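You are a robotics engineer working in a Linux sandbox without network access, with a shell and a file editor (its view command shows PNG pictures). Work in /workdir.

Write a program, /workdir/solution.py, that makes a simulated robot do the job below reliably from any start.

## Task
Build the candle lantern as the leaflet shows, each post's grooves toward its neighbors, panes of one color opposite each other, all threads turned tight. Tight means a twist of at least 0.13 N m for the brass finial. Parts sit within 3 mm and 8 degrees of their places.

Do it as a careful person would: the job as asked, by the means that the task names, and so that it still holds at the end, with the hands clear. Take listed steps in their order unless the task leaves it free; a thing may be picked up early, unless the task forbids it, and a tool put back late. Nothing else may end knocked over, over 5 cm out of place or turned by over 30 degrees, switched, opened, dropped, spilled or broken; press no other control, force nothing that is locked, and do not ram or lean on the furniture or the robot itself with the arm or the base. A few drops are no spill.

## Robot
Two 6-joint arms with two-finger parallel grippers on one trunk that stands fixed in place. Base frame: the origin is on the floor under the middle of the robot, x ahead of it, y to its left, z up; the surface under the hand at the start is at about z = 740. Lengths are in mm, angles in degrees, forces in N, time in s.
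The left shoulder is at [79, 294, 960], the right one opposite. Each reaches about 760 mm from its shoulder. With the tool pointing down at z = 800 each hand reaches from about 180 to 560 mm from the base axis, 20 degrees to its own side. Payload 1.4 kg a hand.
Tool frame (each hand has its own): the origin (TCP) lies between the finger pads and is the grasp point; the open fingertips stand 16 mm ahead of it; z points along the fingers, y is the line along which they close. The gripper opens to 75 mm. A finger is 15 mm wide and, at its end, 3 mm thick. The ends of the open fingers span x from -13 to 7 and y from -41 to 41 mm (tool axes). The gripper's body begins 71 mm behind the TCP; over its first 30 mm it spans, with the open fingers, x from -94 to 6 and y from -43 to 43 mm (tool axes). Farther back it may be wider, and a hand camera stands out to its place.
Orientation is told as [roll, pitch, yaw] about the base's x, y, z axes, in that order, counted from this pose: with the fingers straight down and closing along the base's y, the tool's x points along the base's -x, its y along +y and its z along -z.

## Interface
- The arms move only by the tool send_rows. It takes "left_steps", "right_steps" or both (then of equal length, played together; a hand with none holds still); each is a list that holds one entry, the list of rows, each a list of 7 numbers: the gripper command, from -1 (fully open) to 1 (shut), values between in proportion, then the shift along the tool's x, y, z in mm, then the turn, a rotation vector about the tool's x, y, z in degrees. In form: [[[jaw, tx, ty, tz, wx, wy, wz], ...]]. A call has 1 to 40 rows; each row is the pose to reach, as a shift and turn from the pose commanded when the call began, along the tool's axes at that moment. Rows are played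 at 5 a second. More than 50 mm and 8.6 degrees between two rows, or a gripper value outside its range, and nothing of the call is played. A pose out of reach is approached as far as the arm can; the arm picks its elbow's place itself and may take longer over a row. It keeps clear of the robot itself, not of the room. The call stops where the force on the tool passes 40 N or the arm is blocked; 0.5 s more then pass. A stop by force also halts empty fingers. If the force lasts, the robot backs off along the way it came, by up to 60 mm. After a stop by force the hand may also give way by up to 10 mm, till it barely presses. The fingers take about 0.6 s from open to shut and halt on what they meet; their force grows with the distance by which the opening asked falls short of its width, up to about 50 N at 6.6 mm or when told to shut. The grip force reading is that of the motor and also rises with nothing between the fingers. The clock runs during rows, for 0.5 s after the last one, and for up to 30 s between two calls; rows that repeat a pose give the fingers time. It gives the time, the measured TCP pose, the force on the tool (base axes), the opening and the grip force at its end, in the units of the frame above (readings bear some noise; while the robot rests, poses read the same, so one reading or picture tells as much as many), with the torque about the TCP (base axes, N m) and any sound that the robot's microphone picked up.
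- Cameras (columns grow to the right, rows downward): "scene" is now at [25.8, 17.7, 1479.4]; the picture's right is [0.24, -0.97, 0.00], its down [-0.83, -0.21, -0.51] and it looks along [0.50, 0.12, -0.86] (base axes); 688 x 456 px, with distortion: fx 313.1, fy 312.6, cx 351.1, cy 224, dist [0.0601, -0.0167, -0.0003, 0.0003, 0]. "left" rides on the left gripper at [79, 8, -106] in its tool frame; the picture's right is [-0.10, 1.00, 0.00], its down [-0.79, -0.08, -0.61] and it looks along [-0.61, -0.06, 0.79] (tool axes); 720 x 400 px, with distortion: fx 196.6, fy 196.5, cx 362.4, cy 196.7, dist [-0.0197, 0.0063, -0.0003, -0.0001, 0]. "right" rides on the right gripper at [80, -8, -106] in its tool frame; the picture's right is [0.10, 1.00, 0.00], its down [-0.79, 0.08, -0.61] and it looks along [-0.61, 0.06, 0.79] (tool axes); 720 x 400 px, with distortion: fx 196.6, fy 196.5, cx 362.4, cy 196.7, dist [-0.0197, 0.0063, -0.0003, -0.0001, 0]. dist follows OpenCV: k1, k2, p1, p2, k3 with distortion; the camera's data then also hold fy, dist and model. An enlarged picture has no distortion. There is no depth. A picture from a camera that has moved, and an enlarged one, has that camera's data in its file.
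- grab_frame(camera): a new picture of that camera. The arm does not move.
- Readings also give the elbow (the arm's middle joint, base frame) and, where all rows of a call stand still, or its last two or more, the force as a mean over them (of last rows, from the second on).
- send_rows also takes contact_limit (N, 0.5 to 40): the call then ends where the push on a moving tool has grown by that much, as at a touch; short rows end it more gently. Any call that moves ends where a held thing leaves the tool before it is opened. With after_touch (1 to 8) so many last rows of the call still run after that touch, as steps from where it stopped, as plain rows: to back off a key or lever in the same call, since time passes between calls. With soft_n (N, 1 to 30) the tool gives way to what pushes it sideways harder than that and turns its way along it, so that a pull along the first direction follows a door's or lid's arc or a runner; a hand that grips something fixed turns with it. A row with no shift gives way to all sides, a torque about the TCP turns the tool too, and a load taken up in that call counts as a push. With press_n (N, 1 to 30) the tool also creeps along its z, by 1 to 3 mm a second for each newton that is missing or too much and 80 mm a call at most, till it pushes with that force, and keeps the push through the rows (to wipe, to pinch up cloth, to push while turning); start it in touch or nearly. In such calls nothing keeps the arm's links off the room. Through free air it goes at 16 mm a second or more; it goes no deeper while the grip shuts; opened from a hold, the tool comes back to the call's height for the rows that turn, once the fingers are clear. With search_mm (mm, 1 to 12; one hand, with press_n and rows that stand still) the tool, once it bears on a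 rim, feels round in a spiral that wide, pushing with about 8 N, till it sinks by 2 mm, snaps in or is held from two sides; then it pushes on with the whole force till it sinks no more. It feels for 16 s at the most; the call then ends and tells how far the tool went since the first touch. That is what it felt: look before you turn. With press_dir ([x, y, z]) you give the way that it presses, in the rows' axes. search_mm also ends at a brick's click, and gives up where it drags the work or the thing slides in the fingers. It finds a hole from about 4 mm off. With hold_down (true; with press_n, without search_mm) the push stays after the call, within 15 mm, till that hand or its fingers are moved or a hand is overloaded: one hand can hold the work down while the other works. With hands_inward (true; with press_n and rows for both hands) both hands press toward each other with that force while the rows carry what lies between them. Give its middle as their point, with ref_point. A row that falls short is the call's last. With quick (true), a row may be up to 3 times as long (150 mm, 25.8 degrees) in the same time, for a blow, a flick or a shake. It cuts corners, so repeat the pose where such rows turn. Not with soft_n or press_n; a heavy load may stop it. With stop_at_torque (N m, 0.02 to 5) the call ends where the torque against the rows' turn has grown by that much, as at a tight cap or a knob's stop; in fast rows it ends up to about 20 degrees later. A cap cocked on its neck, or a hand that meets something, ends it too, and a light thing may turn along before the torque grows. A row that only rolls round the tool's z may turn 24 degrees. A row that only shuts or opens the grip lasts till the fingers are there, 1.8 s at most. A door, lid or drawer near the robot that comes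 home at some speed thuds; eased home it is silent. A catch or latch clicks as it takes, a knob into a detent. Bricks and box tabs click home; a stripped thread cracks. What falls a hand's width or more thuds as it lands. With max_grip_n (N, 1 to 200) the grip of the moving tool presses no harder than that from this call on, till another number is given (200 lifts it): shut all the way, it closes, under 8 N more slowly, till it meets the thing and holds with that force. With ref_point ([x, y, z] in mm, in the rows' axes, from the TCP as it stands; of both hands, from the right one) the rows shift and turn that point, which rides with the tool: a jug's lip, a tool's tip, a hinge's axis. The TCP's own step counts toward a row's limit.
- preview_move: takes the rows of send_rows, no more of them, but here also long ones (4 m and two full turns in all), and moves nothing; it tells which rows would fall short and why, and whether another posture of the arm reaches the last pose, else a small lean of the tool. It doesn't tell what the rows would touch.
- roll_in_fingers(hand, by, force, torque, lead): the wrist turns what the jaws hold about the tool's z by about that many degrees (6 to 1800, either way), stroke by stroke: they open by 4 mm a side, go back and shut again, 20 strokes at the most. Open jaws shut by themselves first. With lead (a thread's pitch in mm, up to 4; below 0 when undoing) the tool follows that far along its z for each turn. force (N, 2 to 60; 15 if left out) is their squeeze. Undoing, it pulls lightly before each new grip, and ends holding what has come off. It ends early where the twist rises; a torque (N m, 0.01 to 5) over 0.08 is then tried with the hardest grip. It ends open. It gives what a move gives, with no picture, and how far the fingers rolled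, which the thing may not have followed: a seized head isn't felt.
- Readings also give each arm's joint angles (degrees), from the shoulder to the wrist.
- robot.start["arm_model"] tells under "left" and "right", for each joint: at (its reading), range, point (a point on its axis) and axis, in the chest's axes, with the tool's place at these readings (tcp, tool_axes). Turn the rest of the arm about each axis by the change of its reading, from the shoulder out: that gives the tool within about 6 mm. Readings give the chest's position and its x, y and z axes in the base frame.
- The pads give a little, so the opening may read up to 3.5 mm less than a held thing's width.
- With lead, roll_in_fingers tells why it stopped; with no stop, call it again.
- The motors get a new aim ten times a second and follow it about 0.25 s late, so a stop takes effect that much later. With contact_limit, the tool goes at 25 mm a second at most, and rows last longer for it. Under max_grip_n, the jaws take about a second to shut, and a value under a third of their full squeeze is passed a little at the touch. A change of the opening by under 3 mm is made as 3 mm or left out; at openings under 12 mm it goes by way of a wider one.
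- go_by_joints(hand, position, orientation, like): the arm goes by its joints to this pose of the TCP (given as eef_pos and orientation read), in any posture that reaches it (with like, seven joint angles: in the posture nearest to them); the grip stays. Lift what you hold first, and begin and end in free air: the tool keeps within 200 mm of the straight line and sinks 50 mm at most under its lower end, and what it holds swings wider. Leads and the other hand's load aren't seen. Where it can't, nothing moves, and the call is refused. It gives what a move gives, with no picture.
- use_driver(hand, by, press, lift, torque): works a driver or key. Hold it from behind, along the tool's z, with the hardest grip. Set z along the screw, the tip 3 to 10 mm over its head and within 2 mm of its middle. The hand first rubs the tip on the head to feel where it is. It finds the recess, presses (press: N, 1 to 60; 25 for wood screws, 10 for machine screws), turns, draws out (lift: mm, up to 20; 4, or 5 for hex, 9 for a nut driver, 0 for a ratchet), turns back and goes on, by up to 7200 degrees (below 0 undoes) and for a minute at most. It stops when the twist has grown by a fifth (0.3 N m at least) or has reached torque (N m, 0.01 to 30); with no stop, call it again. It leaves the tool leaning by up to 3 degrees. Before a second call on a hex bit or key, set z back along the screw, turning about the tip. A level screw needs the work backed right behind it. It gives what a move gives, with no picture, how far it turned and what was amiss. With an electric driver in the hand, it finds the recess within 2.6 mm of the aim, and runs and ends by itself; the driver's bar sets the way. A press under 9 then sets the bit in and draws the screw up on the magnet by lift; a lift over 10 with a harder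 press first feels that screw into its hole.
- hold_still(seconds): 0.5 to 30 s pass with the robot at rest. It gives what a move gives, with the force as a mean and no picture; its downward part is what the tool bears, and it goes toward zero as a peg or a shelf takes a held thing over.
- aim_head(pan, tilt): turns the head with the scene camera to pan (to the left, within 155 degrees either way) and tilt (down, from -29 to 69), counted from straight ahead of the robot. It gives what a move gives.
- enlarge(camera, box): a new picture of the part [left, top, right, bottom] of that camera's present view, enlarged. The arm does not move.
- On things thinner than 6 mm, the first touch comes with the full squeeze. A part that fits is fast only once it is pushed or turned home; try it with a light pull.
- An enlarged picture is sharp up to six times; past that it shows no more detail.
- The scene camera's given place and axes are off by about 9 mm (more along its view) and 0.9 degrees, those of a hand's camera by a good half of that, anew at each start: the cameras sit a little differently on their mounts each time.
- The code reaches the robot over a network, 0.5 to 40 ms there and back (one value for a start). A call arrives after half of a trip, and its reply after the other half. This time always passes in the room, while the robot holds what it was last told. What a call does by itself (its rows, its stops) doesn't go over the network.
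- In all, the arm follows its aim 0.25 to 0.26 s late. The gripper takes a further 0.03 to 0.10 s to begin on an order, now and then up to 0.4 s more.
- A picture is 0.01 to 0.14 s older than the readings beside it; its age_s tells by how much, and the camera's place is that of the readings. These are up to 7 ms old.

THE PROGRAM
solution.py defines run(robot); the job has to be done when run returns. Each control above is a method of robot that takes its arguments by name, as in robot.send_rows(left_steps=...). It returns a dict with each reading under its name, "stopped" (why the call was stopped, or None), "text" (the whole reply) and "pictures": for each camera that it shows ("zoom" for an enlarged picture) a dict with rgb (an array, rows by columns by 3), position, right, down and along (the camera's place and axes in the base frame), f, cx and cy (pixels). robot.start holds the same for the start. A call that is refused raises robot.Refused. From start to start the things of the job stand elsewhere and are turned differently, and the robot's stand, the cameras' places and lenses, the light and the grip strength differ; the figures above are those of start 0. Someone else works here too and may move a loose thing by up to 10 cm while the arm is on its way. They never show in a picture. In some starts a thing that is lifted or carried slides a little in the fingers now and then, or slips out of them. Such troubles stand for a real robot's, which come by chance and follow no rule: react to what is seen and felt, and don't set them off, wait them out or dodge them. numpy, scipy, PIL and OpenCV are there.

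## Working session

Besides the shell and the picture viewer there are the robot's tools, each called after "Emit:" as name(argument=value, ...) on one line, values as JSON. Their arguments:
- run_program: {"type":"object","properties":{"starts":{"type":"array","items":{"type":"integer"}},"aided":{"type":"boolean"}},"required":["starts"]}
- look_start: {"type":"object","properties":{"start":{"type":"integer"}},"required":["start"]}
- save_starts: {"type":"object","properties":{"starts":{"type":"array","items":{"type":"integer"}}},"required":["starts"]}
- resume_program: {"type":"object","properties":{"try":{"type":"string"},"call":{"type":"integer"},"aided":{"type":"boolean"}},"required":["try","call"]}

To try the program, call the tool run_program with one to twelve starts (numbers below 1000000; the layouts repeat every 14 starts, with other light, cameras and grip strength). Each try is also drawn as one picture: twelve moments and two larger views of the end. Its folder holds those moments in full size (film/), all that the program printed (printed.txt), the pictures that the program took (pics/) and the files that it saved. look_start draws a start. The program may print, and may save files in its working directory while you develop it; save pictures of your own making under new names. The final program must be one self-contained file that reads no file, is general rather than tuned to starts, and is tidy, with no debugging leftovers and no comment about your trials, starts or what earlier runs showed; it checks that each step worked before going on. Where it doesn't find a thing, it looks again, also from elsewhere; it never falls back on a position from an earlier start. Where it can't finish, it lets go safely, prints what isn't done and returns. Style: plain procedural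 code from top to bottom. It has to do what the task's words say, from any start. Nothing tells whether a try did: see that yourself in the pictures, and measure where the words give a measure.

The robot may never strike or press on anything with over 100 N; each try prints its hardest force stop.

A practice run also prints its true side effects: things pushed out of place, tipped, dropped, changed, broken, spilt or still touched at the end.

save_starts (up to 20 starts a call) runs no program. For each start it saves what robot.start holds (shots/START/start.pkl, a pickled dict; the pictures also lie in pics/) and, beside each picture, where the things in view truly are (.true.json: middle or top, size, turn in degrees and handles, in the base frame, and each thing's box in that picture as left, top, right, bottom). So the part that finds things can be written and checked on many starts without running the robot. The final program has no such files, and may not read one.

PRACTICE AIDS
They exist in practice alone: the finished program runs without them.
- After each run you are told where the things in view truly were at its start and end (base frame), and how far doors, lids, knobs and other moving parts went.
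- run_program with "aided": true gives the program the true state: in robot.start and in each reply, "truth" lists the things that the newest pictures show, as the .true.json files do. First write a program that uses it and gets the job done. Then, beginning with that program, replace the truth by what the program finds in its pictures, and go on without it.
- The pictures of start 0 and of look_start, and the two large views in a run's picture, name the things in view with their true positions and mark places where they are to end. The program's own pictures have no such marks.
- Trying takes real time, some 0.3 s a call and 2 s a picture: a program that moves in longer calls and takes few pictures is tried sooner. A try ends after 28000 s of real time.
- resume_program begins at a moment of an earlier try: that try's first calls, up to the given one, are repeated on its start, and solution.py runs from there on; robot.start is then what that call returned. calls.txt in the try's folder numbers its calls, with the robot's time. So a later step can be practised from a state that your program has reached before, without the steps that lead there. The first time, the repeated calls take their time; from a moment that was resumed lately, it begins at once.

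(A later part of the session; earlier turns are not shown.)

```bash
cd /workdir/runs; d=$(ls -d 0*_start42 | tail -1); echo $d; grep -v 'feel_way\|finial 1 0' $d/trace.txt | cut -c1-150 | head -80
```

```text
023_start42
 785  976s    STOP stopped in row 17 (left hand): the torque grew by the amount asked; the commanded pose is now the measured one  [-1.   1.5 -0.7]
 802  992s force 10 6.9 [-0.6  0.7  0.2] 
 [[1.  0.  0.  0.  6.  4.  5.  2. ]
 [0.1 0.2 0.6 0.  0.3 0.1 0.5 0.1]]
 808  998s    hold
 [[4.  3.  4.  3.  3.  5. ]
 [0.1 0.1 0.1 0.1 0.1 0.1]]
 813 1000s   look l n3 base 0.81/216 drift 1.2/0.3 off 0.3 at [332.7   2.2 740.   -0.   -0.  -90.6]
 828 1014s force 15 11.7 [-0.6  1.8 -0.5] 
 [[ 2.   5.   4.   1.   4.   5.   6.   1. ]
 [ 0.4  0.   0.3  0.2 -0.1  0.3  0.   0.1]]
 834 1020s    hold
 [[3.  6.  3.  5.  4.  3. ]
 [0.1 0.1 0.1 0.1 0.1 0.1]]
 839 1022s   look l n3 base 0.81/216 drift 1.5/0.4 off 0.3 at [332.8   2.2 740.   -0.   -0.  -90.6]
 854 1036s force 20 18.1 [-0.1  2.3  0.4] 
 [[5.  0.  5.  5.  7.  7.  5.  3. ]
 [0.2 0.  0.2 0.4 0.2 0.4 0.3 0.3]]
 860 1042s    hold
 [[0.  2.  1.  0.  3.  0. ]
 [0.2 0.2 0.2 0.2 0.2 0.2]]
 865 1044s   look l n3 base 0.79/217 drift 1.3/0.3 off 0.4 at [332.9   2.3 740.   -0.   -0.  -90.8]
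 880 1058s force 25 22.5 [-1.3  0.9  0.2] 
 [[3.  3.  5.  1.  2.  2.  3.  4. ]
 [0.4 0.4 0.3 0.4 0.1 0.4 0.2 0.2]]
 886 1065s    hold
 [[2.  5.  1.  3.  3.  3. ]
 [0.2 0.2 0.2 0.2 0.2 0.2]]
 891 1067s   look l n3 base 0.81/218 drift 1.5/0.3 off 0.3 at [333.    2.3 740.   -0.   -0.  -90.8]
 906 1081s force 30 30.0 [ 0.4  1.9 -0.4] 
 [[-1.   5.   3.   5.   2.   3.   4.   4. ]
 [ 0.4  0.4  0.4  0.5  0.3  0.1  0.2  0.2]]
 912 1087s    hold
 [[3.  4.  4.  5.  6.  6. ]
 [0.2 0.2 0.2 0.2 0.2 0.2]]
 917 1089s   look l n3 base 0.81/218 drift 1.3/0.4 off 0.2 at [333.    2.3 740.   -0.   -0.  -90.8]
 932 1103s force 40 39.4 [-1.8  0.9  0.2] 
 [[3.  3.  3.  6.  4.  3.  3.  3. ]
 [0.4 0.1 0.5 0.3 0.5 0.3 0.5 0.2]]
 938 1109s    hold
 [[7.  6.  0.  4.  3.  4. ]
 [0.2 0.2 0.2 0.2 0.2 0.2]]
 943 1111s   look l n3 base 0.81/218 drift 1.3/0.4 off 0.2 at [333.    2.3 740.   -0.   -0.  -90.9]
 958 1124s force 200 49.8 [ 2.  -1.   0.7] 
 [[7.  2.  2.  0.  4.  2.  3.  0. ]
 [0.5 0.3 0.5 0.3 0.2 0.1 0.3 0. ]]
 964 1131s    hold
 [[ 5.   1.  -2.   1.   2.   2. ]
 [-0.1 -0.1 -0.1 -0.1 -0.1 -0.1]]
 969 1132s   look l n3 base 0.81/218 drift 1.2/0.3 off 0.7 at [333.3   2.6 740.   -0.   -0.  -91.2]
 970 1135s END real 294
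```

```bash
cd /workdir; ls src; wc -l src/p*.py
```

```text
e_prev.py
e_settle.py
e_survey.py
e_turn.py
ed.py
fake.py
mk.sh
p1_kin.py
p2_shapes.py
p3_move.py
p4_see.py
p5_find.py
p6_cal.py
p7_plan.py
p8_act.py
p8z_turn.py
p9_job.py
rs.sh
t_a.py
t_b.py
t_c.py
t_c2.py
t_c3.py
t_d.py
t_e.py
t_f.py
t_g.py
t_h.py
t_i.py
t_j.py
t_k.py
t_l.py
t_m.py
t_n.py
t_o.py
t_p.py
t_q.py
t_r.py
x_dev.py
  212 src/p1_kin.py
  216 src/p2_shapes.py
  271 src/p3_move.py
  298 src/p4_see.py
  267 src/p5_find.py
   92 src/p6_cal.py
  129 src/p7_plan.py
  251 src/p8_act.py
   80 src/p8z_turn.py
  224 src/p9_job.py
 2040 total
```

```bash
cd /workdir/src; cat p1_kin.py p2_shapes.py
```

```text
"""Builds the candle lantern.

The program keeps a small model of the table: each thing has a shape and a pose, and the poses are fitted to the
edges and colours in the pictures. Both arms are first calibrated against that model. Each part is then taken,
lined up with its place under the eyes of the hand cameras, set in by feel and checked.
Lengths are in mm, angles in degrees, forces in N. A pose is a 4 x 4 matrix.
"""
from functools import lru_cache
from types import SimpleNamespace as Record

import cv2
import numpy as np
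from scipy.optimize import least_squares
from scipy.sparse.csgraph import dijkstra
from scipy.spatial import ConvexHull, cKDTree
from scipy.spatial.transform import Rotation

TABLE = 740.
PEDESTAL = np.array([162., 450., 862.])
SIDE = {'left': 1., 'right': -1.}
OTHER = {'left': 'right', 'right': 'left'}
JOINT_LOW = np.array([-148., -88., 20., -88., 2., -118.])
JOINT_HIGH = np.array([173., 118., 175., 88., 178., 118.])
# The usual size and the spread of an arm's errors, in the order of arm_errors.
ERROR_MEAN, ERROR_SPREAD = np.array([
    (0, 1), (.4, .7), (-.3, .9), (1, 2.5), (0, 2.2), (0, 2.5), (0, 15), (0, 10), (-1, 4), (0, .3), (-.95, .4), (0, .2),
    (0, 3), (0, 5), (0, 7), (0, .5), (0, .4), (0, .4),
    (0, .01), (.04, .02), (.1, .1), (.23, .2), (.12, .2), (0, .01), (0, .01), (.02, .03), (0, .02), (.17, .12), (.24, .15), (0, .01)]).T
UP = np.array([0., 0., 1.])
FINGERS_DOWN = np.diag([-1., 1., -1.])

world = Record(robot=None, reply=None, bodies={}, arms={}, lenses={}, random=np.random.default_rng(0))


class Trouble(Exception):
    """A step did not go as planned."""


# ---------------------------------------------------------------- poses

def rotation(vector):
    vector = np.asarray(vector, float)
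    matrices = Rotation.from_rotvec(vector.reshape(-1, 3), degrees=True).as_matrix()
    return matrices.reshape(vector.shape[:-1] + (3, 3))


def about(axis, angle):
    return rotation(np.asarray(angle, float)[..., None] * axis)


def pose(position=(0, 0, 0), axes=np.eye(3)):
    position = np.asarray(position, float)
    T = np.zeros(np.broadcast_shapes(position.shape[:-1], axes.shape[:-2]) + (4, 4))
    T[..., :3, :3], T[..., :3, 3], T[..., 3, 3] = axes, position, 1
    return T


def upright(position=(0, 0, 0), yaw=0.):
    return pose(position, about(UP, yaw))


def tool(position, yaw=0., tilt=0.):
    """A hand whose fingers point down, swung by tilt toward the direction yaw."""
    return pose(position, about(UP, yaw) @ about([0, -1, 0], tilt) @ FINGERS_DOWN)


def raised(T, height):
    return pose(np.asarray(height, float)[..., None] * UP) @ T


def inverse(T):
    return np.linalg.inv(T)


def apply(T, points):
    return np.asarray(points, float) @ np.swapaxes(T[..., :3, :3], -1, -2) + T[..., None, :3, 3]


def from_six(six):
    six = np.asarray(six, float)
    return pose(six[..., :3], rotation(six[..., 3:]))


def to_six(T):
    turn = Rotation.from_matrix(T[..., :3, :3].reshape(-1, 3, 3)).as_rotvec(degrees=True)
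    return np.concatenate([T[..., :3, 3], turn.reshape(T.shape[:-2] + (3,))], -1)


def length(vector):
    return np.linalg.norm(vector, axis=-1)


def wrap(angle, period=360.):
    return (angle + period / 2) % period - period / 2


def yaw_of(T):
    return np.degrees(np.arctan2(T[..., 1, 0] - T[..., 0, 1], T[..., 0, 0] + T[..., 1, 1]))


def lean_of(T):
    return np.degrees(np.arccos(np.clip(T[..., 2, 2], -1, 1)))


def bearing(vector):
    return np.degrees(np.arctan2(vector[..., 1], vector[..., 0]))


def between(A, B, step, turn=7.):
    """Poses along the straight way from A to B, without A."""
    six = to_six(inverse(A) @ B)
    count = int(np.ceil(max(length(six[:3]) / step, length(six[3:]) / turn, 1e-6)))
    return A @ from_six(np.arange(1, count + 1)[:, None] / count * six)


# ---------------------------------------------------------------- arms

def shoulder(hand):
    return np.array([60., 300. * SIDE[hand], 960.])


def arm_plane(azimuth):
    """The normal of the arm's plane, and a function for the direction in it at an angle from the vertical."""
    ahead = about(UP, azimuth)
    return ahead[..., 1], lambda a: np.sin(np.radians(a))[..., None] * ahead[..., 0] + np.cos(np.radians(a))[..., None] * UP


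def chain(hand, joints):
    """The pose of the tool, and the places of shoulder, elbow and the two wrist joints."""
    side = SIDE[hand]
    q = np.moveaxis(np.asarray(joints, float), -1, 0)
    normal, way = arm_plane(-side * q[0])
    root = shoulder(hand) + 20 * way(90.)
    elbow = root + 264 * way(q[1])
    bend = elbow + 245 * way(q[1] + q[2]) + 60 * way(q[1] + q[2] - 90)
    pitch = q[1] + q[2] + q[3]
    wrist = bend + 74 * way(pitch)
    axes = about(side * way(pitch - 90), q[4] - 90) @ np.stack([-way(pitch - 90), normal, way(pitch)], -1)
    axes = axes @ about(UP, -side * q[5])
    return pose(wrist + axes @ [44, 0, 166.6], axes), np.stack([root, elbow, bend, wrist], -2)


def solve_joints(hand, T):
    """The joint angles for a pose of the tool; not a number where it is out of reach."""
    side = SIDE[hand]
    x, z = T[..., :3, 0], T[..., :3, 2]
    wrist = T[..., :3, 3] - 44 * x - 166.6 * z - shoulder(hand)
    azimuth = bearing(wrist)
    normal, way = arm_plane(azimuth)
    pitch = wrap(np.degrees(np.arctan2((z * way(90.)).sum(-1), z[..., 2])) - 108) + 108
    bend = wrist - 20 * way(90.) - 74 * way(pitch)
    forearm = np.hypot(245, 60)
    cosine = (length(bend) ** 2 - 264 ** 2 - forearm ** 2) / (2 * 264 * forearm)
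    fold = np.arccos(np.where(np.abs(cosine) <= 1, cosine, np.nan))
    q1 = np.degrees(np.arctan2((bend * way(90.)).sum(-1), bend[..., 2])
                    - np.arctan2(forearm * np.sin(fold), 264 + forearm * cosine))
    q2 = np.degrees(fold + np.arctan2(60, 245))
    q4 = 90 + side * np.degrees(np.arcsin(np.clip((z * normal).sum(-1), -1, 1)))
    back = -way(pitch - 90)
    q5 = -side * np.degrees(np.arctan2((np.cross(back, x) * z).sum(-1), (back * x).sum(-1)))
    return np.stack([-side * azimuth, q1, q2, pitch - q1 - q2, q4, q5], -1)


def arm_errors(hand, errors):
    """What sets an arm's true pose apart from its readings: joint offsets, its root's pose, droop and camera mount."""
    root = pose(shoulder(hand)) @ from_six(errors[6:12]) @ pose(-shoulder(hand))
    return Record(values=errors, offsets=errors[:6], root=root, mount=from_six(errors[12:18]), stretch=errors[18:24], play=errors[24:])


def deviation(hand, joints, errors):
    """By how much the true joint angles exceed the readings: the arm's weight bends the joints and takes up their play."""
    T, points = chain(hand, joints)
    _, way = arm_plane(-SIDE[hand] * joints[..., 0])
    weight = T[..., :3, :] @ (-30, 0, -110, 1)
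    root, elbow, bend, far = np.moveaxis((np.concatenate([points[..., :3, :], weight[..., None, :]], -2) * way(90.)[..., None, :]).sum(-1), -1, 0)
    sideways = SIDE[hand] * (np.cross(UP, weight - points[..., 3, :]) * way(joints[..., 1:4].sum(-1) - 90)).sum(-1)
    moments = np.stack([0 * far, far + .8 * bend + elbow - 2.8 * root, far + .8 * bend - 1.8 * elbow, far - bend, sideways, 0 * far], -1) / 100
    return errors.offsets + errors.stretch * moments + errors.play * np.tanh(5 * moments)


def true_joints(hand, readings, errors):
    joints = readings + errors.offsets
    for _ in range(3):
        joints = readings + deviation(hand, joints, errors)
    return joints


def joints_for(hand, T):
    """The true joint angles that bring the tool to a true pose."""
    return solve_joints(hand, inverse(world.arms[hand].errors.root) @ T)


def tool_at(hand, joints):
    return world.arms[hand].errors.root @ chain(hand, joints)[0]


def slack(hand, joints):
    """How far the joints are from their limits and the wrist from the shoulder's axis; negative out of reach."""
    both = np.stack([joints, joints - world.arms[hand].errors.offsets])
    upper, fore, pitch = np.moveaxis(np.radians(np.cumsum(joints[..., 1:4], -1)), -1, 0)
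    wrist = 20 + 264 * np.sin(upper) + 245 * np.sin(fore) - 60 * np.cos(fore) + 74 * np.sin(pitch)
    return np.nan_to_num(np.minimum(np.minimum(both - JOINT_LOW, JOINT_HIGH - both).min((0, -1)), (wrist - 90) / 4), nan=-99.)


def arm_balls(hand, joints):
    """The middles of balls of radius BALL that cover the arm from the shoulder to the wrist."""
    points = apply(world.arms[hand].errors.root, chain(hand, joints)[1])
    share = np.linspace(0, 1, 6, endpoint=False)[:, None]
    links = [points[..., i:i + 1, :] * (1 - share) + points[..., i + 1:i + 2, :] * share for i in (0, 1)]
    return np.concatenate(links + [points[..., 2:, :]], -2)


# ---------------------------------------------------------------- shapes
# A shape has convex solids (for hiding, colour and clearance) and the edges that show in pictures.

BALL = 52.
CORNERS = np.array([(1, 1), (-1, 1), (-1, -1), (1, -1)])
BASE_TOP, POCKET_FLOOR, RECESS_FLOOR, ROD_TOP, ROD_PITCH = 20., 15., 16., 159., 50.
POST_HEIGHT, PANE_HEIGHT, FRAME_HEIGHT, CUP_FLOOR = 124., 119., 10., 3.
HOLDER_TOP, RACK_FLOOR, RACK_TOP = 12., 8., 28.
PEGS, SLOTS = (-75, -25, 25, 75), (-67.5, -22.5, 22.5, 67.5)


def rectangle(half_x, half_y, x=0., y=0.):
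    return CORNERS * (half_x, half_y) + (x, y)


def circle(radius, x=0., y=0., count=12):
    angle = np.arange(count) * 2 * np.pi / count
    return np.column_stack([x + radius * np.cos(angle), y + radius * np.sin(angle)])


def at_height(outline, z):
    return np.column_stack([outline, np.full(len(outline), z)])


def prism(outline, low, high):
    return np.vstack([at_height(outline, low), at_height(outline, high)])


def rim(outline, z):
    points = at_height(outline, z)
    return list(zip(points, np.roll(points, -1, 0)))


def ring(radius, z, x=0., y=0.):
    return rim(circle(radius, x, y, int(16 + 4 * radius)), z)


def cage(outline, low, high, bevel=.4):
    low, high = low + bevel, high - bevel
    return rim(outline, low) + rim(outline, high) + list(zip(at_height(outline, low), at_height(outline, high)))


def line_points(lines, spacing=1.):
    """Points along lines, and the direction of the line at each."""
    points, ways = [np.zeros((0, 3))], [np.zeros((0, 3))]
    for start, end in np.array(lines, float):
        count = max(int(length(end - start) / spacing), 1)
        points.append(start + (end - start) * (np.arange(count)[:, None] + .5) / count)
        ways.append(np.tile((end - start) / length(end - start), (count, 1)))
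    return np.vstack(points), np.vstack(ways)


def faces_of(corners):
    """The planes of a convex solid, as rows of normal and offset."""
    planes = ConvexHull(corners).equations
    return planes[np.unique(planes.round(4) + 0., axis=0, return_index=True)[1]]


def skin_of(corners, spacing=7.):
    """Points spread over a convex solid."""
    points = []
    for a, b, c in corners[ConvexHull(corners).simplices]:
        count = int(np.ceil(max(length(a - b), length(b - c), length(c - a)) / spacing * 1.5))
        i, j = np.array([(i, j) for i in range(count + 1) for j in range(count + 1 - i)]).T / count
        points.append(a + i[:, None] * (b - a) + j[:, None] * (c - a))
    points = np.vstack(points)
    return points[np.unique((points // spacing).astype(int), axis=0, return_index=True)[1]]


def shape(colour, solids, lines=(), tubes=(), balls=()):
    """Tubes are upright, as x, y, low, high and radius; balls lie on the axis, as height and radius."""
    outer = [prism(circle(r, x, y), low, high) for x, y, low, high, r in tubes]
    solids = [np.asarray(solid, float) for solid in solids] + outer
    corners = np.vstack(solids)
    low, high = corners.min(0), corners.max(0)
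    skins = [skin_of(solid) for solid in solids]
    points, ways = line_points(lines) if len(lines) else (np.zeros((0, 3)),) * 2
    box = prism(rectangle(*(high - low)[:2] / 2, *(high + low)[:2] / 2), low[2], high[2])
    return Record(colour=colour, solids=solids, faces=[faces_of(solid) for solid in solids], skin=np.vstack(skins),
                  paint=np.vstack(skins[:max(len(solids) - len(outer), 1)]), points=points, ways=ways, tubes=tubes,
                  balls=balls, box=box, middle=(low + high) / 2, radius=length(high - low) / 2)


def base_shape():
    lines = cage(rectangle(69.8, 69.8), 0, BASE_TOP) + ring(26.1, BASE_TOP - .4)
    for x, y in CORNERS * ROD_PITCH:
        lines += rim(rectangle(10.85, 10.85, x, y), BASE_TOP - .4) + ring(1.5, ROD_TOP - .2, x, y)
    rods = [(x, y, BASE_TOP, ROD_TOP - 1, 2.25) for x, y in CORNERS * ROD_PITCH]
    return shape('walnut', [prism(rectangle(70, 70), 0, BASE_TOP)], lines, rods)


def frame_shape():
    lines = cage(rectangle(70, 70), 0, FRAME_HEIGHT) + cage(rectangle(38.2, 38.2), 0, FRAME_HEIGHT)
    for x, y in CORNERS * ROD_PITCH:
        lines += ring(3.45, FRAME_HEIGHT - .4, x, y)
    bars = [rectangle(70, 16, 0, 54 * s) for s in (1, -1)] + [rectangle(16, 70, 54 * s, 0) for s in (1, -1)]
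    return shape('walnut', [prism(bar, 0, FRAME_HEIGHT) for bar in bars], lines)


def post_shape(low=0.):
    """The grooves are in the faces toward +x and +y. Edges are kept from the height low on."""
    g, d = 3., 4.5
    outline = np.array([(-10, -10), (10, -10), (10, -g), (d, -g), (d, g), (10, g), (10, 10), (g, 10), (g, d), (-g, d),
                        (-g, 10), (-10, 10)])
    blocks = [rectangle((x + 10) / 2, (y + 10) / 2, (x - 10) / 2, (y - 10) / 2) for x, y in ((d, d), (10, -g), (-g, 10))]
    blocks.append(rectangle((10 - g) / 2, (10 - g) / 2, (10 + g) / 2, (10 + g) / 2))
    lines = cage(outline * .992, low, POST_HEIGHT)[len(outline) * (low > 0):] + ring(2.8, POST_HEIGHT)
    return shape('pine', [prism(block, low, POST_HEIGHT) for block in blocks], lines)


def block_shape(colour, blocks):
    return shape(colour, [prism(*block) for block in blocks], sum((cage(*block) for block in blocks), []))


def rack_shape():
    ridges = [(rectangle(55, 4.4, 0, y + 7.5 * s), RACK_FLOOR, RACK_TOP) for y in SLOTS for s in (1, -1)]
    return block_shape('pine', [(rectangle(55, 90), 0, RACK_FLOOR)] + ridges)


def leaflet_shape():
    """A leaning board; its origin lies under the dark square of its view from above."""
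    def on_board(points):
        return apply(pose((-101, -26, 1), about([1, 0, 0], 54)), at_height(np.array(points, float), 0))

    lines = [((-203, v), (203, v)) for v in (7, 94, 181, 268)] + [((u, 94), (u, 268)) for u in (-101, 101)]
    lines += [((u, 7), (u, 268)) for u in (-203, 0, 203)]
    for corners in (rectangle(210, 148.5, 0, 148.5), rectangle(35, 34.5, 101, 44)):
        lines += list(zip(corners, np.roll(corners, 1, 0)))
    board = on_board(rectangle(210, 148.5, 0, 148.5))
    form = shape('walnut', [np.vstack([board, board * (1, 1, 0)])], [on_board(line) for line in lines])
    form.paint = on_board(np.vstack([circle(radius, 101, 44, 24) for radius in (18, 24, 30)]))
    return form


@lru_cache
def hand_shape(side, opening):
    solids = [prism(rectangle(50, 43, -44), -90, -70), prism(circle(30, -44), -140, -90),
              prism(rectangle(14, 19, -81), -112, -90), prism(circle(50, -46), -200, -140),
              prism(rectangle(46, 9, 30, 5 * side), -132, -118), prism(rectangle(17, 14, 85, 8 * side), -141, -107)]
    for s in (1, -1):
        flip = np.array([1, s, 1])
        sections = [(16, -6, 5, 2.5), (-6, -20, 7, 5.5), (-40, -60, 8, 19), (-56, -94, 8, 24), (-71, -94, 8, 24)]
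        slices = [at_height(np.array([(x, opening / 2 + y) for x in (low, high) for y in (0, thick)]), z) * flip
                  for z, low, high, thick in sections]
        solids += [np.vstack(slices[:2]), np.vstack(slices[1:3]), np.vstack(slices[2:])]
    solids.append(prism(rectangle(50, opening / 2 + 1, -44), -71, -61))
    return shape('grey', solids)


SHAPES = {
    'base': base_shape(),
    'frame': frame_shape(),
    'post': post_shape(),
    'holder': block_shape('pine', [(rectangle(100, 28), 0, HOLDER_TOP)]),
    'rack': rack_shape(),
    'leaflet': leaflet_shape(),
    'pink pane': block_shape('pink', [(rectangle(44.5, 2.5), 0, PANE_HEIGHT)]),
    'teal pane': block_shape('teal', [(rectangle(44.5, 2.5), 0, PANE_HEIGHT)]),
    'cup': shape('brass', [], ring(24.7, .3) + ring(24.7, 18) + ring(22.4, 18), [(0, 0, 0, 18, 24.8)]),
    'candle': shape('ivory', [], ring(19.8, .3) + ring(19.7, 67.7), [(0, 0, 0, 68, 20)]),
    'finial': shape('brass', [], ring(10.6, .2) + ring(10.6, 12), [(0, 0, 0, 12, 10.7)], [(18.9, 6.3)]),
}
POST_HEAD = post_shape(POST_HEIGHT - 8)


# ---------------------------------------------------------------- the model of the table
# A body lies at the pose "local" in its parent: on the table, in a holder, in the lantern or in a hand.

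NOWHERE = pose((0, 0, -1e4))


def add_body(name, kind, local, parent=None):
    world.bodies[name] = Record(name=name, kind=kind, shape=SHAPES.get(kind), local=local, parent=parent, tight=False)
    return world.bodies[name]


def where(body):
    return body.local if body.parent is None else where(body.parent) @ body.local


def put(body, T):
    body.local = T if body.parent is None else inverse(where(body.parent)) @ T


def attach(body, parent):
    T = where(body)
    body.parent = parent
    put(body, T)


def lineage(body):
    return [] if body is None else [body] + lineage(body.parent)


def family(root):
    """A body with all that it carries."""
    return [b for b in world.bodies.values() if b.shape and any(a is root for a in lineage(b))]


def things(*kinds):
    return [b for b in world.bodies.values() if b.kind in (kinds or SHAPES)]


def spot(body):
    return where(body)[:3, 3]


def found(body):
    return spot(body)[2] > 0


def standing():
    """The things that are known to be on the table or on each other."""
    return [b for b in things() if found(b) and lineage(b)[-1].kind != 'hand']
```

```bash
cd /workdir/src; cat p3_move.py p7_plan.py
```

```text
# ---------------------------------------------------------------- moving

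def command(name, **arguments):
    try:
        reply = getattr(world.robot, name)(**arguments)
    except world.robot.Refused as refusal:
        raise Trouble('the robot refused: %s' % refusal)
    if 'clock' in reply:
        world.reply = reply
        note_readings()
    return reply


def read_pose(hand):
    axes = Rotation.from_euler('xyz', world.reply[hand + '_orientation'], degrees=True).as_matrix()
    return pose(world.reply[hand + '_eef_pos'], axes @ FINGERS_DOWN)


def note_readings():
    for hand, arm in world.arms.items():
        joints = solve_joints(hand, read_pose(hand))
        if np.isnan(joints).any():
            joints = np.delete(world.reply[hand + '_joint angles'], 2)
        arm.readings, arm.joints = joints, true_joints(hand, joints, arm.errors)
        arm.opening = world.reply[hand + '_grip_width']
        arm.force = np.array(world.reply[hand + '_force'])
        arm.body.local = tool_at(hand, arm.joints)
        arm.body.shape = hand_shape(SIDE[hand], round(max(arm.opening, 0)))


def hand_pose(hand):
    return world.arms[hand].body.local


def aim_of(hand):
    """The true pose that the arm was last told to take."""
    arm = world.arms[hand]
    readings = solve_joints(hand, arm.aim)
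    return hand_pose(hand) if np.isnan(readings).any() else tool_at(hand, true_joints(hand, readings, arm.errors))


def load_of(hand):
    return next((b for b in things() if b.parent is world.arms[hand].grip), None)


def astray(hand, aim):
    miss = to_six(inverse(aim) @ read_pose(hand))
    return length(miss[:3]) > 10 or length(miss[3:]) > 8


def play(hand, joints, **options):
    """Sends the arm through these true joint angles. Gives the reason if it was stopped."""
    arm = world.arms[hand]
    if np.isnan(joints).any():
        raise Trouble('a pose is out of reach')
    poses = chain(hand, joints - deviation(hand, joints, arm.errors))[0]
    for first in range(0, len(poses), 40):
        part = poses[first:first + 40]
        rows = [[arm.jaw] + row for row in to_six(inverse(arm.aim) @ part).tolist()]
        stopped = command('send_rows', **{hand + '_steps': [rows]}, **options)['stopped']
        if not stopped and astray(hand, part[-1]):
            rest()
            stopped = 'it fell short' if astray(hand, part[-1]) else None
        if stopped:
            note_stop(hand, part, stopped)
            return stopped
        arm.aim = part[-1]
    return None


def note_stop(hand, poses, reason):
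    """After a stop the commanded pose is the measured one; after a touch that was asked for, it lies on the rows' line."""
    arm = world.arms[hand]
    ends = np.concatenate([arm.aim[None], poses])
    arm.aim, arm.rests = read_pose(hand), 1
    if 'as was asked' in reason:
        line = np.concatenate([ends[:1]] + [between(a, b, .3) for a, b in zip(ends, ends[1:])])[:, :3, 3]
        arm.aim[:3, 3] = line[length(line - arm.aim[:3, 3]).argmin()]


def settle(hand):
    """Lets the arm come to rest. Rows count from the commanded pose, which is not told: the readings refine it."""
    arm = world.arms[hand]
    rest()
    arm.rests = min(arm.rests + 1, 12)
    gain = np.repeat((max(1 / arm.rests, .6), 1 / arm.rests), 3)
    arm.aim = arm.aim @ from_six(gain * to_six(inverse(arm.aim) @ read_pose(hand)))


def glide(hand, T, step=20., **options):
    """Moves the tool along a straight line."""
    return play(hand, joints_for(hand, between(aim_of(hand), T, step)), **options)


def set_jaws(hand, opening, rows=1, **options):
    arm = world.arms[hand]
    arm.jaw = float(np.clip(1 - 2 * opening / 75, -1, 1))
    command('send_rows', **{hand + '_steps': [[[arm.jaw, 0, 0, 0, 0, 0, 0]] * rows]}, **options)


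def rest(seconds=.5):
    command('hold_still', seconds=seconds)


def surroundings(hand, ignore=(), postures=None):
    """Points on all that this arm must keep clear of. The other arm counts as it stands, or in these postures."""
    other = OTHER[hand]
    points = [apply(where(b), b.shape.skin) for b in standing() if not any(b is i for i in ignore)]
    middles = [(0, 0, z) for z in range(750, 1450, 50)] + [shoulder(h) - z * UP for h in SIDE for z in (0, 50, 100)]
    for joints in [world.arms[other].joints] if postures is None else postures:
        move = tool_at(other, joints) @ inverse(hand_pose(other))
        points += [apply(move @ where(b), b.shape.skin) for b in family(world.arms[other].body)]
        middles += list(arm_balls(other, joints))
    ball = skin_of(prism(circle(BALL, count=6), -BALL / 2, BALL / 2), 30)
    points = np.vstack(points + [(np.array(middles)[:, None] + ball).reshape(-1, 3)])
    return Record(points=points, tree=cKDTree(points))


def stack_faces(faces):
    most = max(len(f) for f in faces)
    return np.array([f[np.arange(most) % len(f)] for f in faces])


def bulk(solids):
    corners = np.vstack(solids)
    return Record(faces=stack_faces([faces_of(s) for s in solids]), corners=corners, low=corners.min(0), high=corners.max(0))


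def hand_bulk(hand, opening):
    return bulk(hand_shape(SIDE[hand], round(opening)).solids)


def loaded_bulk(hand):
    arm = world.arms[hand]
    loads = [apply(inverse(hand_pose(hand)) @ where(b), b.shape.box) for b in family(arm.body)[1:]]
    return bulk(arm.body.shape.solids + loads)


def pedestal_gap(hand, joints):
    """How far the hand is from the zone round the robot's pedestal, which the arm will not enter."""
    T = chain(hand, joints - deviation(hand, joints, world.arms[hand].errors))[0]
    return (np.abs(apply(T, hand_shape(SIDE[hand], 60).skin[::5])) - PEDESTAL).max(-1).min(-1)


def clearance(hand, joints, mover, around, most=30.):
    """For each set of joint angles, the gap between the arm and the table or the points around, up to most."""
    T = tool_at(hand, joints)
    gaps = np.minimum(apply(T, mover.corners)[..., 2].min(-1) - TABLE + 3, most)
    gaps = np.minimum(gaps, around.tree.query(arm_balls(hand, joints)[:, 8:], distance_upper_bound=BALL + most)[0].min(-1) - BALL)
    gaps = np.minimum(gaps, 3 * pedestal_gap(hand, joints))
    middles = apply(T, [(mover.low + mover.high) / 2])[:, 0]
    for i, near in enumerate(around.tree.query_ball_point(middles, length(mover.high - mover.low) / 2 + most)):
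        points = apply(inverse(T[i]), around.points[near])
        points = points[((points > mover.low - most) & (points < mover.high + most)).all(-1)]
        if len(points):
            gaps[i] = min(gaps[i], (mover.faces[..., :3] @ points.T + mover.faces[..., 3:]).max(1).min())
    return gaps


def sweep(hand, joints):
    """The places of the tool, the camera side of the hand and the elbow: their travel measures a move."""
    T, points = chain(hand, joints)
    return np.concatenate([apply(T, [(0, 0, 0), (90, 0, -110), (-90, 0, -60)]), points[..., 1:2, :]], -2)


def joint_steps(hand, start, end, step, turn=7.5):
    fine = start + (end - start) * np.linspace(0, 1, 13)[:, None]
    T = chain(hand, fine)[0]
    count = 12 * max(length(np.diff(sweep(hand, fine), axis=0)).max() / step,
                     length(to_six(inverse(T[:-1]) @ T[1:])[:, 3:]).max() / turn, 1e-3)
    count = int(np.ceil(count))
    return start + (end - start) * (np.arange(1, count + 1) / count)[:, None]


def find_route(hand, goal, margin):
    """Joint angles to pass through on a free way to the goal, or None."""
    start = world.arms[hand].joints
    mover, around = loaded_bulk(hand), surroundings(hand)
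    ends = np.array([start, goal])
    end_gaps, end_sweeps = clearance(hand, ends, mover, around, margin), sweep(hand, ends)

    def free(joints):
        away = length(sweep(hand, joints)[:, None] - end_sweeps).max(-1)
        need = np.minimum((np.maximum(end_gaps, -1) - 2 + .15 * away).min(-1), margin)
        return clearance(hand, joints, mover, around, margin) >= need - 1e-6

    def passable(a, b):
        steps = joint_steps(hand, a, b, 14.)
        return all(free(steps[k::4]).all() for k in range(min(4, len(steps))))

    if passable(start, goal):
        return [goal]
    for spread in (12, 25, 40):
        share = np.clip(world.random.uniform(-.3, 1.3, (90, 1)), 0, 1)
        vias = start + (goal - start) * share + world.random.normal((0, -1, 0, 0, 0, 0), .7, (90, 6)) * spread
        vias = vias[slack(hand, vias) > 2]
        nodes = np.vstack([ends, vias[free(vias)]])
        places = sweep(hand, nodes)
        cost = length(places[:, None] - places).max(-1) + np.abs(nodes[:, None] - nodes).max(-1) + 20
        cost[0, 1] = cost[1, 0] = np.inf
        checked = set()
        for _ in range(60):
            distance, before = dijkstra(cost, indices=1, return_predecessors=True)
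            if np.isinf(distance[0]):
                break
            way = [0]
            while way[-1] != 1:
                way.append(before[way[-1]])
            for a, b in zip(way, way[1:]):
                if (a, b) not in checked and not passable(nodes[a], nodes[b]):
                    cost[a, b] = cost[b, a] = np.inf
                    break
                checked.add((a, b))
            else:
                return nodes[way[1:]]
    return None


def forget_drift(hand):
    """Drops the correction that the last look made to the arm's pose: it holds only near there."""
    arm = world.arms[hand]
    arm.errors = arm_errors(hand, arm.errors.values)
    note_readings()


def try_travel(hand, goal, margin):
    """Takes the arm to these joint angles, round all that is known. Gives whether it got there."""
    arm = world.arms[hand]
    for _ in range(2):
        forget_drift(hand)
        route = None if np.isnan(goal).any() else find_route(hand, goal, margin)
        if route is None:
            return False
        ends, step = [arm.joints] + list(route), 30. if load_of(hand) else 45.
        stopped = play(hand, np.vstack([joint_steps(hand, a, b, step) for a, b in zip(ends, ends[1:])]))
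        check_hold(hand)
        if not stopped:
            return True
        if stopped != 'it fell short' or length(arm.force) > 10:
            raise Trouble('the %s arm was stopped: %s' % (hand, stopped))
    return False


def travel(hand, goal):
    if not try_travel(hand, goal, 22):
        raise Trouble('no free way for the %s arm' % hand)


def park(hand):
    """Swings the arm aside, out of the way and out of the scene camera's view."""
    goal = joints_for(hand, tool(shoulder(hand) + (20, 270 * SIDE[hand], 90), 85 * SIDE[hand], 30))
    if np.abs(goal - world.arms[hand].joints).max() > 10:
        travel(hand, goal)


def begin(robot):
    world.robot, world.reply = robot, robot.start
    world.bodies.clear()
    for camera, picture in robot.start['pictures'].items():
        world.lenses[camera] = Record(size=np.array(picture['rgb'].shape[1::-1]), f=picture['f'],
                                      centre=np.array([picture['cx'], picture['cy']]), k1=picture.get('dist', [0])[0],
                                      table=np.array([210., 205., 185.]))
    for hand in SIDE:
        body = add_body(hand + ' hand', 'hand', read_pose(hand))
        mount = inverse(read_pose(hand)) @ camera_pose(robot.start['pictures'][hand])
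        add_body(hand, 'camera', mount, body)
        world.arms[hand] = Record(body=body, grip=add_body(hand + ' grip', 'grip', pose(), body), mount=mount,
                                  aim=read_pose(hand), rests=1, jaw=-1., calibrated=False, errors=arm_errors(hand, ERROR_MEAN))
    note_readings()


# ---------------------------------------------------------------- planning a grip

def pinches(points, yaws, tilts, low):
    """Poses of the tool in a body's frame that pinch it at these points, with the fingertips no lower than low."""
    grasps = []
    for point in points:
        for tilt in tilts:
            slant = np.radians(abs(tilt))
            depth = np.clip(16 - (point[2] - low - 5.5 * np.sin(slant)) / np.cos(slant), 3, 14)
            grasps.append(tool(point, np.asarray(yaws, float), tilt) @ pose((0, 0, -depth)))
    return np.concatenate(grasps)


def four_ways(grasps):
    return np.concatenate([upright(yaw=yaw) @ grasps for yaw in range(0, 360, 90)])


def handling(grasps, width, opening, force, tilt):
    return Record(grasps=grasps, width=width, opening=opening, force=force, tilt=tilt)


ALL_ROUND = np.arange(0, 360, 15.)
HANDLING = {
    'base': handling(four_ways(pinches([(ROD_PITCH, ROD_PITCH, 118)], (135, -45), range(-20, 50, 10), 0)), 4.5, 30, 200, 15),
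    'rack': handling(pinches([(x, y, 21) for x in (-46, 0, 46) for y in SLOTS], (0, 180), range(-10, 55, 10), 11), 24, 38, 200, 30),
    'cup': handling(pinches([(0, 0, 13)], ALL_ROUND, range(0, 55, 5), 6.5), 49.6, 64, 20, 20),
    'candle': handling(pinches([(0, 0, 54)], ALL_ROUND, range(0, 65, 10), 0), 40, 56, 20, 20),
    'post': handling(pinches([(0, 0, POST_HEIGHT - 13)], (0, 90, 180, 270), range(-15, 70, 5), 0), 20, 34, 35, 20),
    'frame': handling(four_ways(pinches([(x, 54, 7) for x in (-15, 0, 15)], (0, 180), range(-10, 55, 10), 2), ), 32, 48, 45, 10),
    'finial': handling(pinches([(0, 0, 7.5)], ALL_ROUND, range(0, 55, 5), 2), 21.4, 38, 20, 15),
}
for kind in PANES:
    HANDLING[kind] = handling(pinches([(x, 0, PANE_HEIGHT - 12) for x in (-18, 0, 18)], (0, 180), range(-30, 65, 5), 0), 5, 24, 35, 15)


def targets(parent, poses, entry=0., costs=0., direct=False):
    """Poses in a parent, one of which a body is to take.

    It has to be lowered the last entry mm. Direct: it is not carried there, but lifted by entry and moved straight.
    """
    poses = np.reshape(poses, (-1, 4, 4))
    return Record(parent=parent, poses=poses, entry=entry, costs=np.zeros(len(poses)) + costs, direct=direct)


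def in_room(parent, local):
    return local if parent is None else where(parent) @ local


def holder_of(body):
    return next((hand for hand in SIDE if load_of(hand) is body), None)


def grasp_of(hand):
    return inverse(where(load_of(hand))) @ hand_pose(hand)


def hover_height(body, T, parent):
    """How far over the grasp T the open hand is clear of a body and of what it stands in."""
    top = corners_of(family(lineage(parent)[-1]))[:, 2].max() if parent else TABLE
    own = corners_of(family(body))[:, 2].max() - spot(body)[2]
    return np.maximum(top - T[..., 2, 3], own - HANDLING[body.kind].grasps[:, 2, 3].min()) + 30


def approach_height(body, T, grasp, parent):
    """How far over its place T a carried body, and the open hand after it, are clear of all that belongs to the parent."""
    top = corners_of(family(lineage(parent)[-1]))[:, 2].max() if parent else TABLE
    return np.maximum(top - T[..., 2, 3] + 14, hover_height(body, T @ grasp, parent))


def lift_height(body):
    """How far a body has to rise until it is free."""
    if body.parent is world.bodies['base']:
        return ENTRY[body.kind] + 12
    return 36.


ENTRY = {'cup': BASE_TOP - RECESS_FLOOR, 'candle': 18 - CUP_FLOOR, 'post': ROD_TOP - POCKET_FLOOR, 'pink pane': PANE_HEIGHT,
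         'teal pane': PANE_HEIGHT, 'frame': ROD_TOP - POCKET_FLOOR - POST_HEIGHT, 'finial': 4.5}


def column(T, height):
    """Poses from T up to this height above it."""
    return raised(T[..., None, :, :], np.asarray(height, float)[..., None] * np.array([0, .1, .25, .45, .7, 1]))


def strain(hand, paths):
    """A cost for paths that come near the arm's limits, infinite beyond them."""
    least = slack(hand, joints_for(hand, paths)).min(-1)
    return np.where(least > 4, (np.maximum(24 - least, 0) / 12) ** 2, np.inf)


def choose(body, goal, hands=SIDE):
    """The best hand, grasp and target for a body; None if there is no way."""
    held, how, start = holder_of(body), HANDLING[body.kind], where(body)
    ends, best = in_room(goal.parent, goal.poses), None
    for hand in [held] if held else hands:
        grasps = grasp_of(hand)[None] if held else how.grasps
        hover = hover_height(body, start @ grasps, None if held else body.parent)
        picks = column(start @ grasps, hover if goal.direct else np.maximum(hover, lift_height(body)))
        costs = np.abs(np.degrees(np.arccos(np.clip(-grasps[:, 2, 2], -1, 1))) - how.tilt) / 40 + (0 if held else strain(hand, picks))
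        usable = np.isfinite(costs)
        grasps, picks, costs = grasps[usable], picks[usable], costs[usable]
        drops = ends @ grasps[:, None]
        drops = column(drops, hover_height(body, drops, goal.parent) if goal.direct else approach_height(body, ends, grasps[:, None], goal.parent))
        if goal.direct:
            ways = start @ from_six(to_six(inverse(start) @ ends)[:, None] * np.linspace(0, 1, 7)[:, None])
            drops = np.concatenate([drops, raised(ways, goal.entry) @ grasps[:, None, None]], 2)
        costs = costs[:, None] + strain(hand, drops) + goal.costs
        ignored = family(body)
        mover, around, known = hand_bulk(hand, how.opening), surroundings(hand, ignored, []), {}

        def tightness(path):
            key = (path[[0, -1]].round(2) + 0.).tobytes()
            if key not in known:
                gap = clearance(hand, joints_for(hand, path), mover, around, 12).min()
                known[key] = (12 - gap) ** 2 / 40 if gap > 1 else np.inf
            return known[key]

        for g, k in zip(*np.unravel_index(np.argsort(costs, axis=None), costs.shape)):
            limit = best.cost if best else np.inf
            if costs[g, k] >= limit or len(known) > 900:
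                break
            cost = costs[g, k] + (0 if held else tightness(picks[g]))
            cost += tightness(drops[g, k]) if cost < limit else 0
            if cost < limit:
                best = Record(hand=hand, grasp=grasps[g], target=goal.poses[k], cost=cost)
    return best
```

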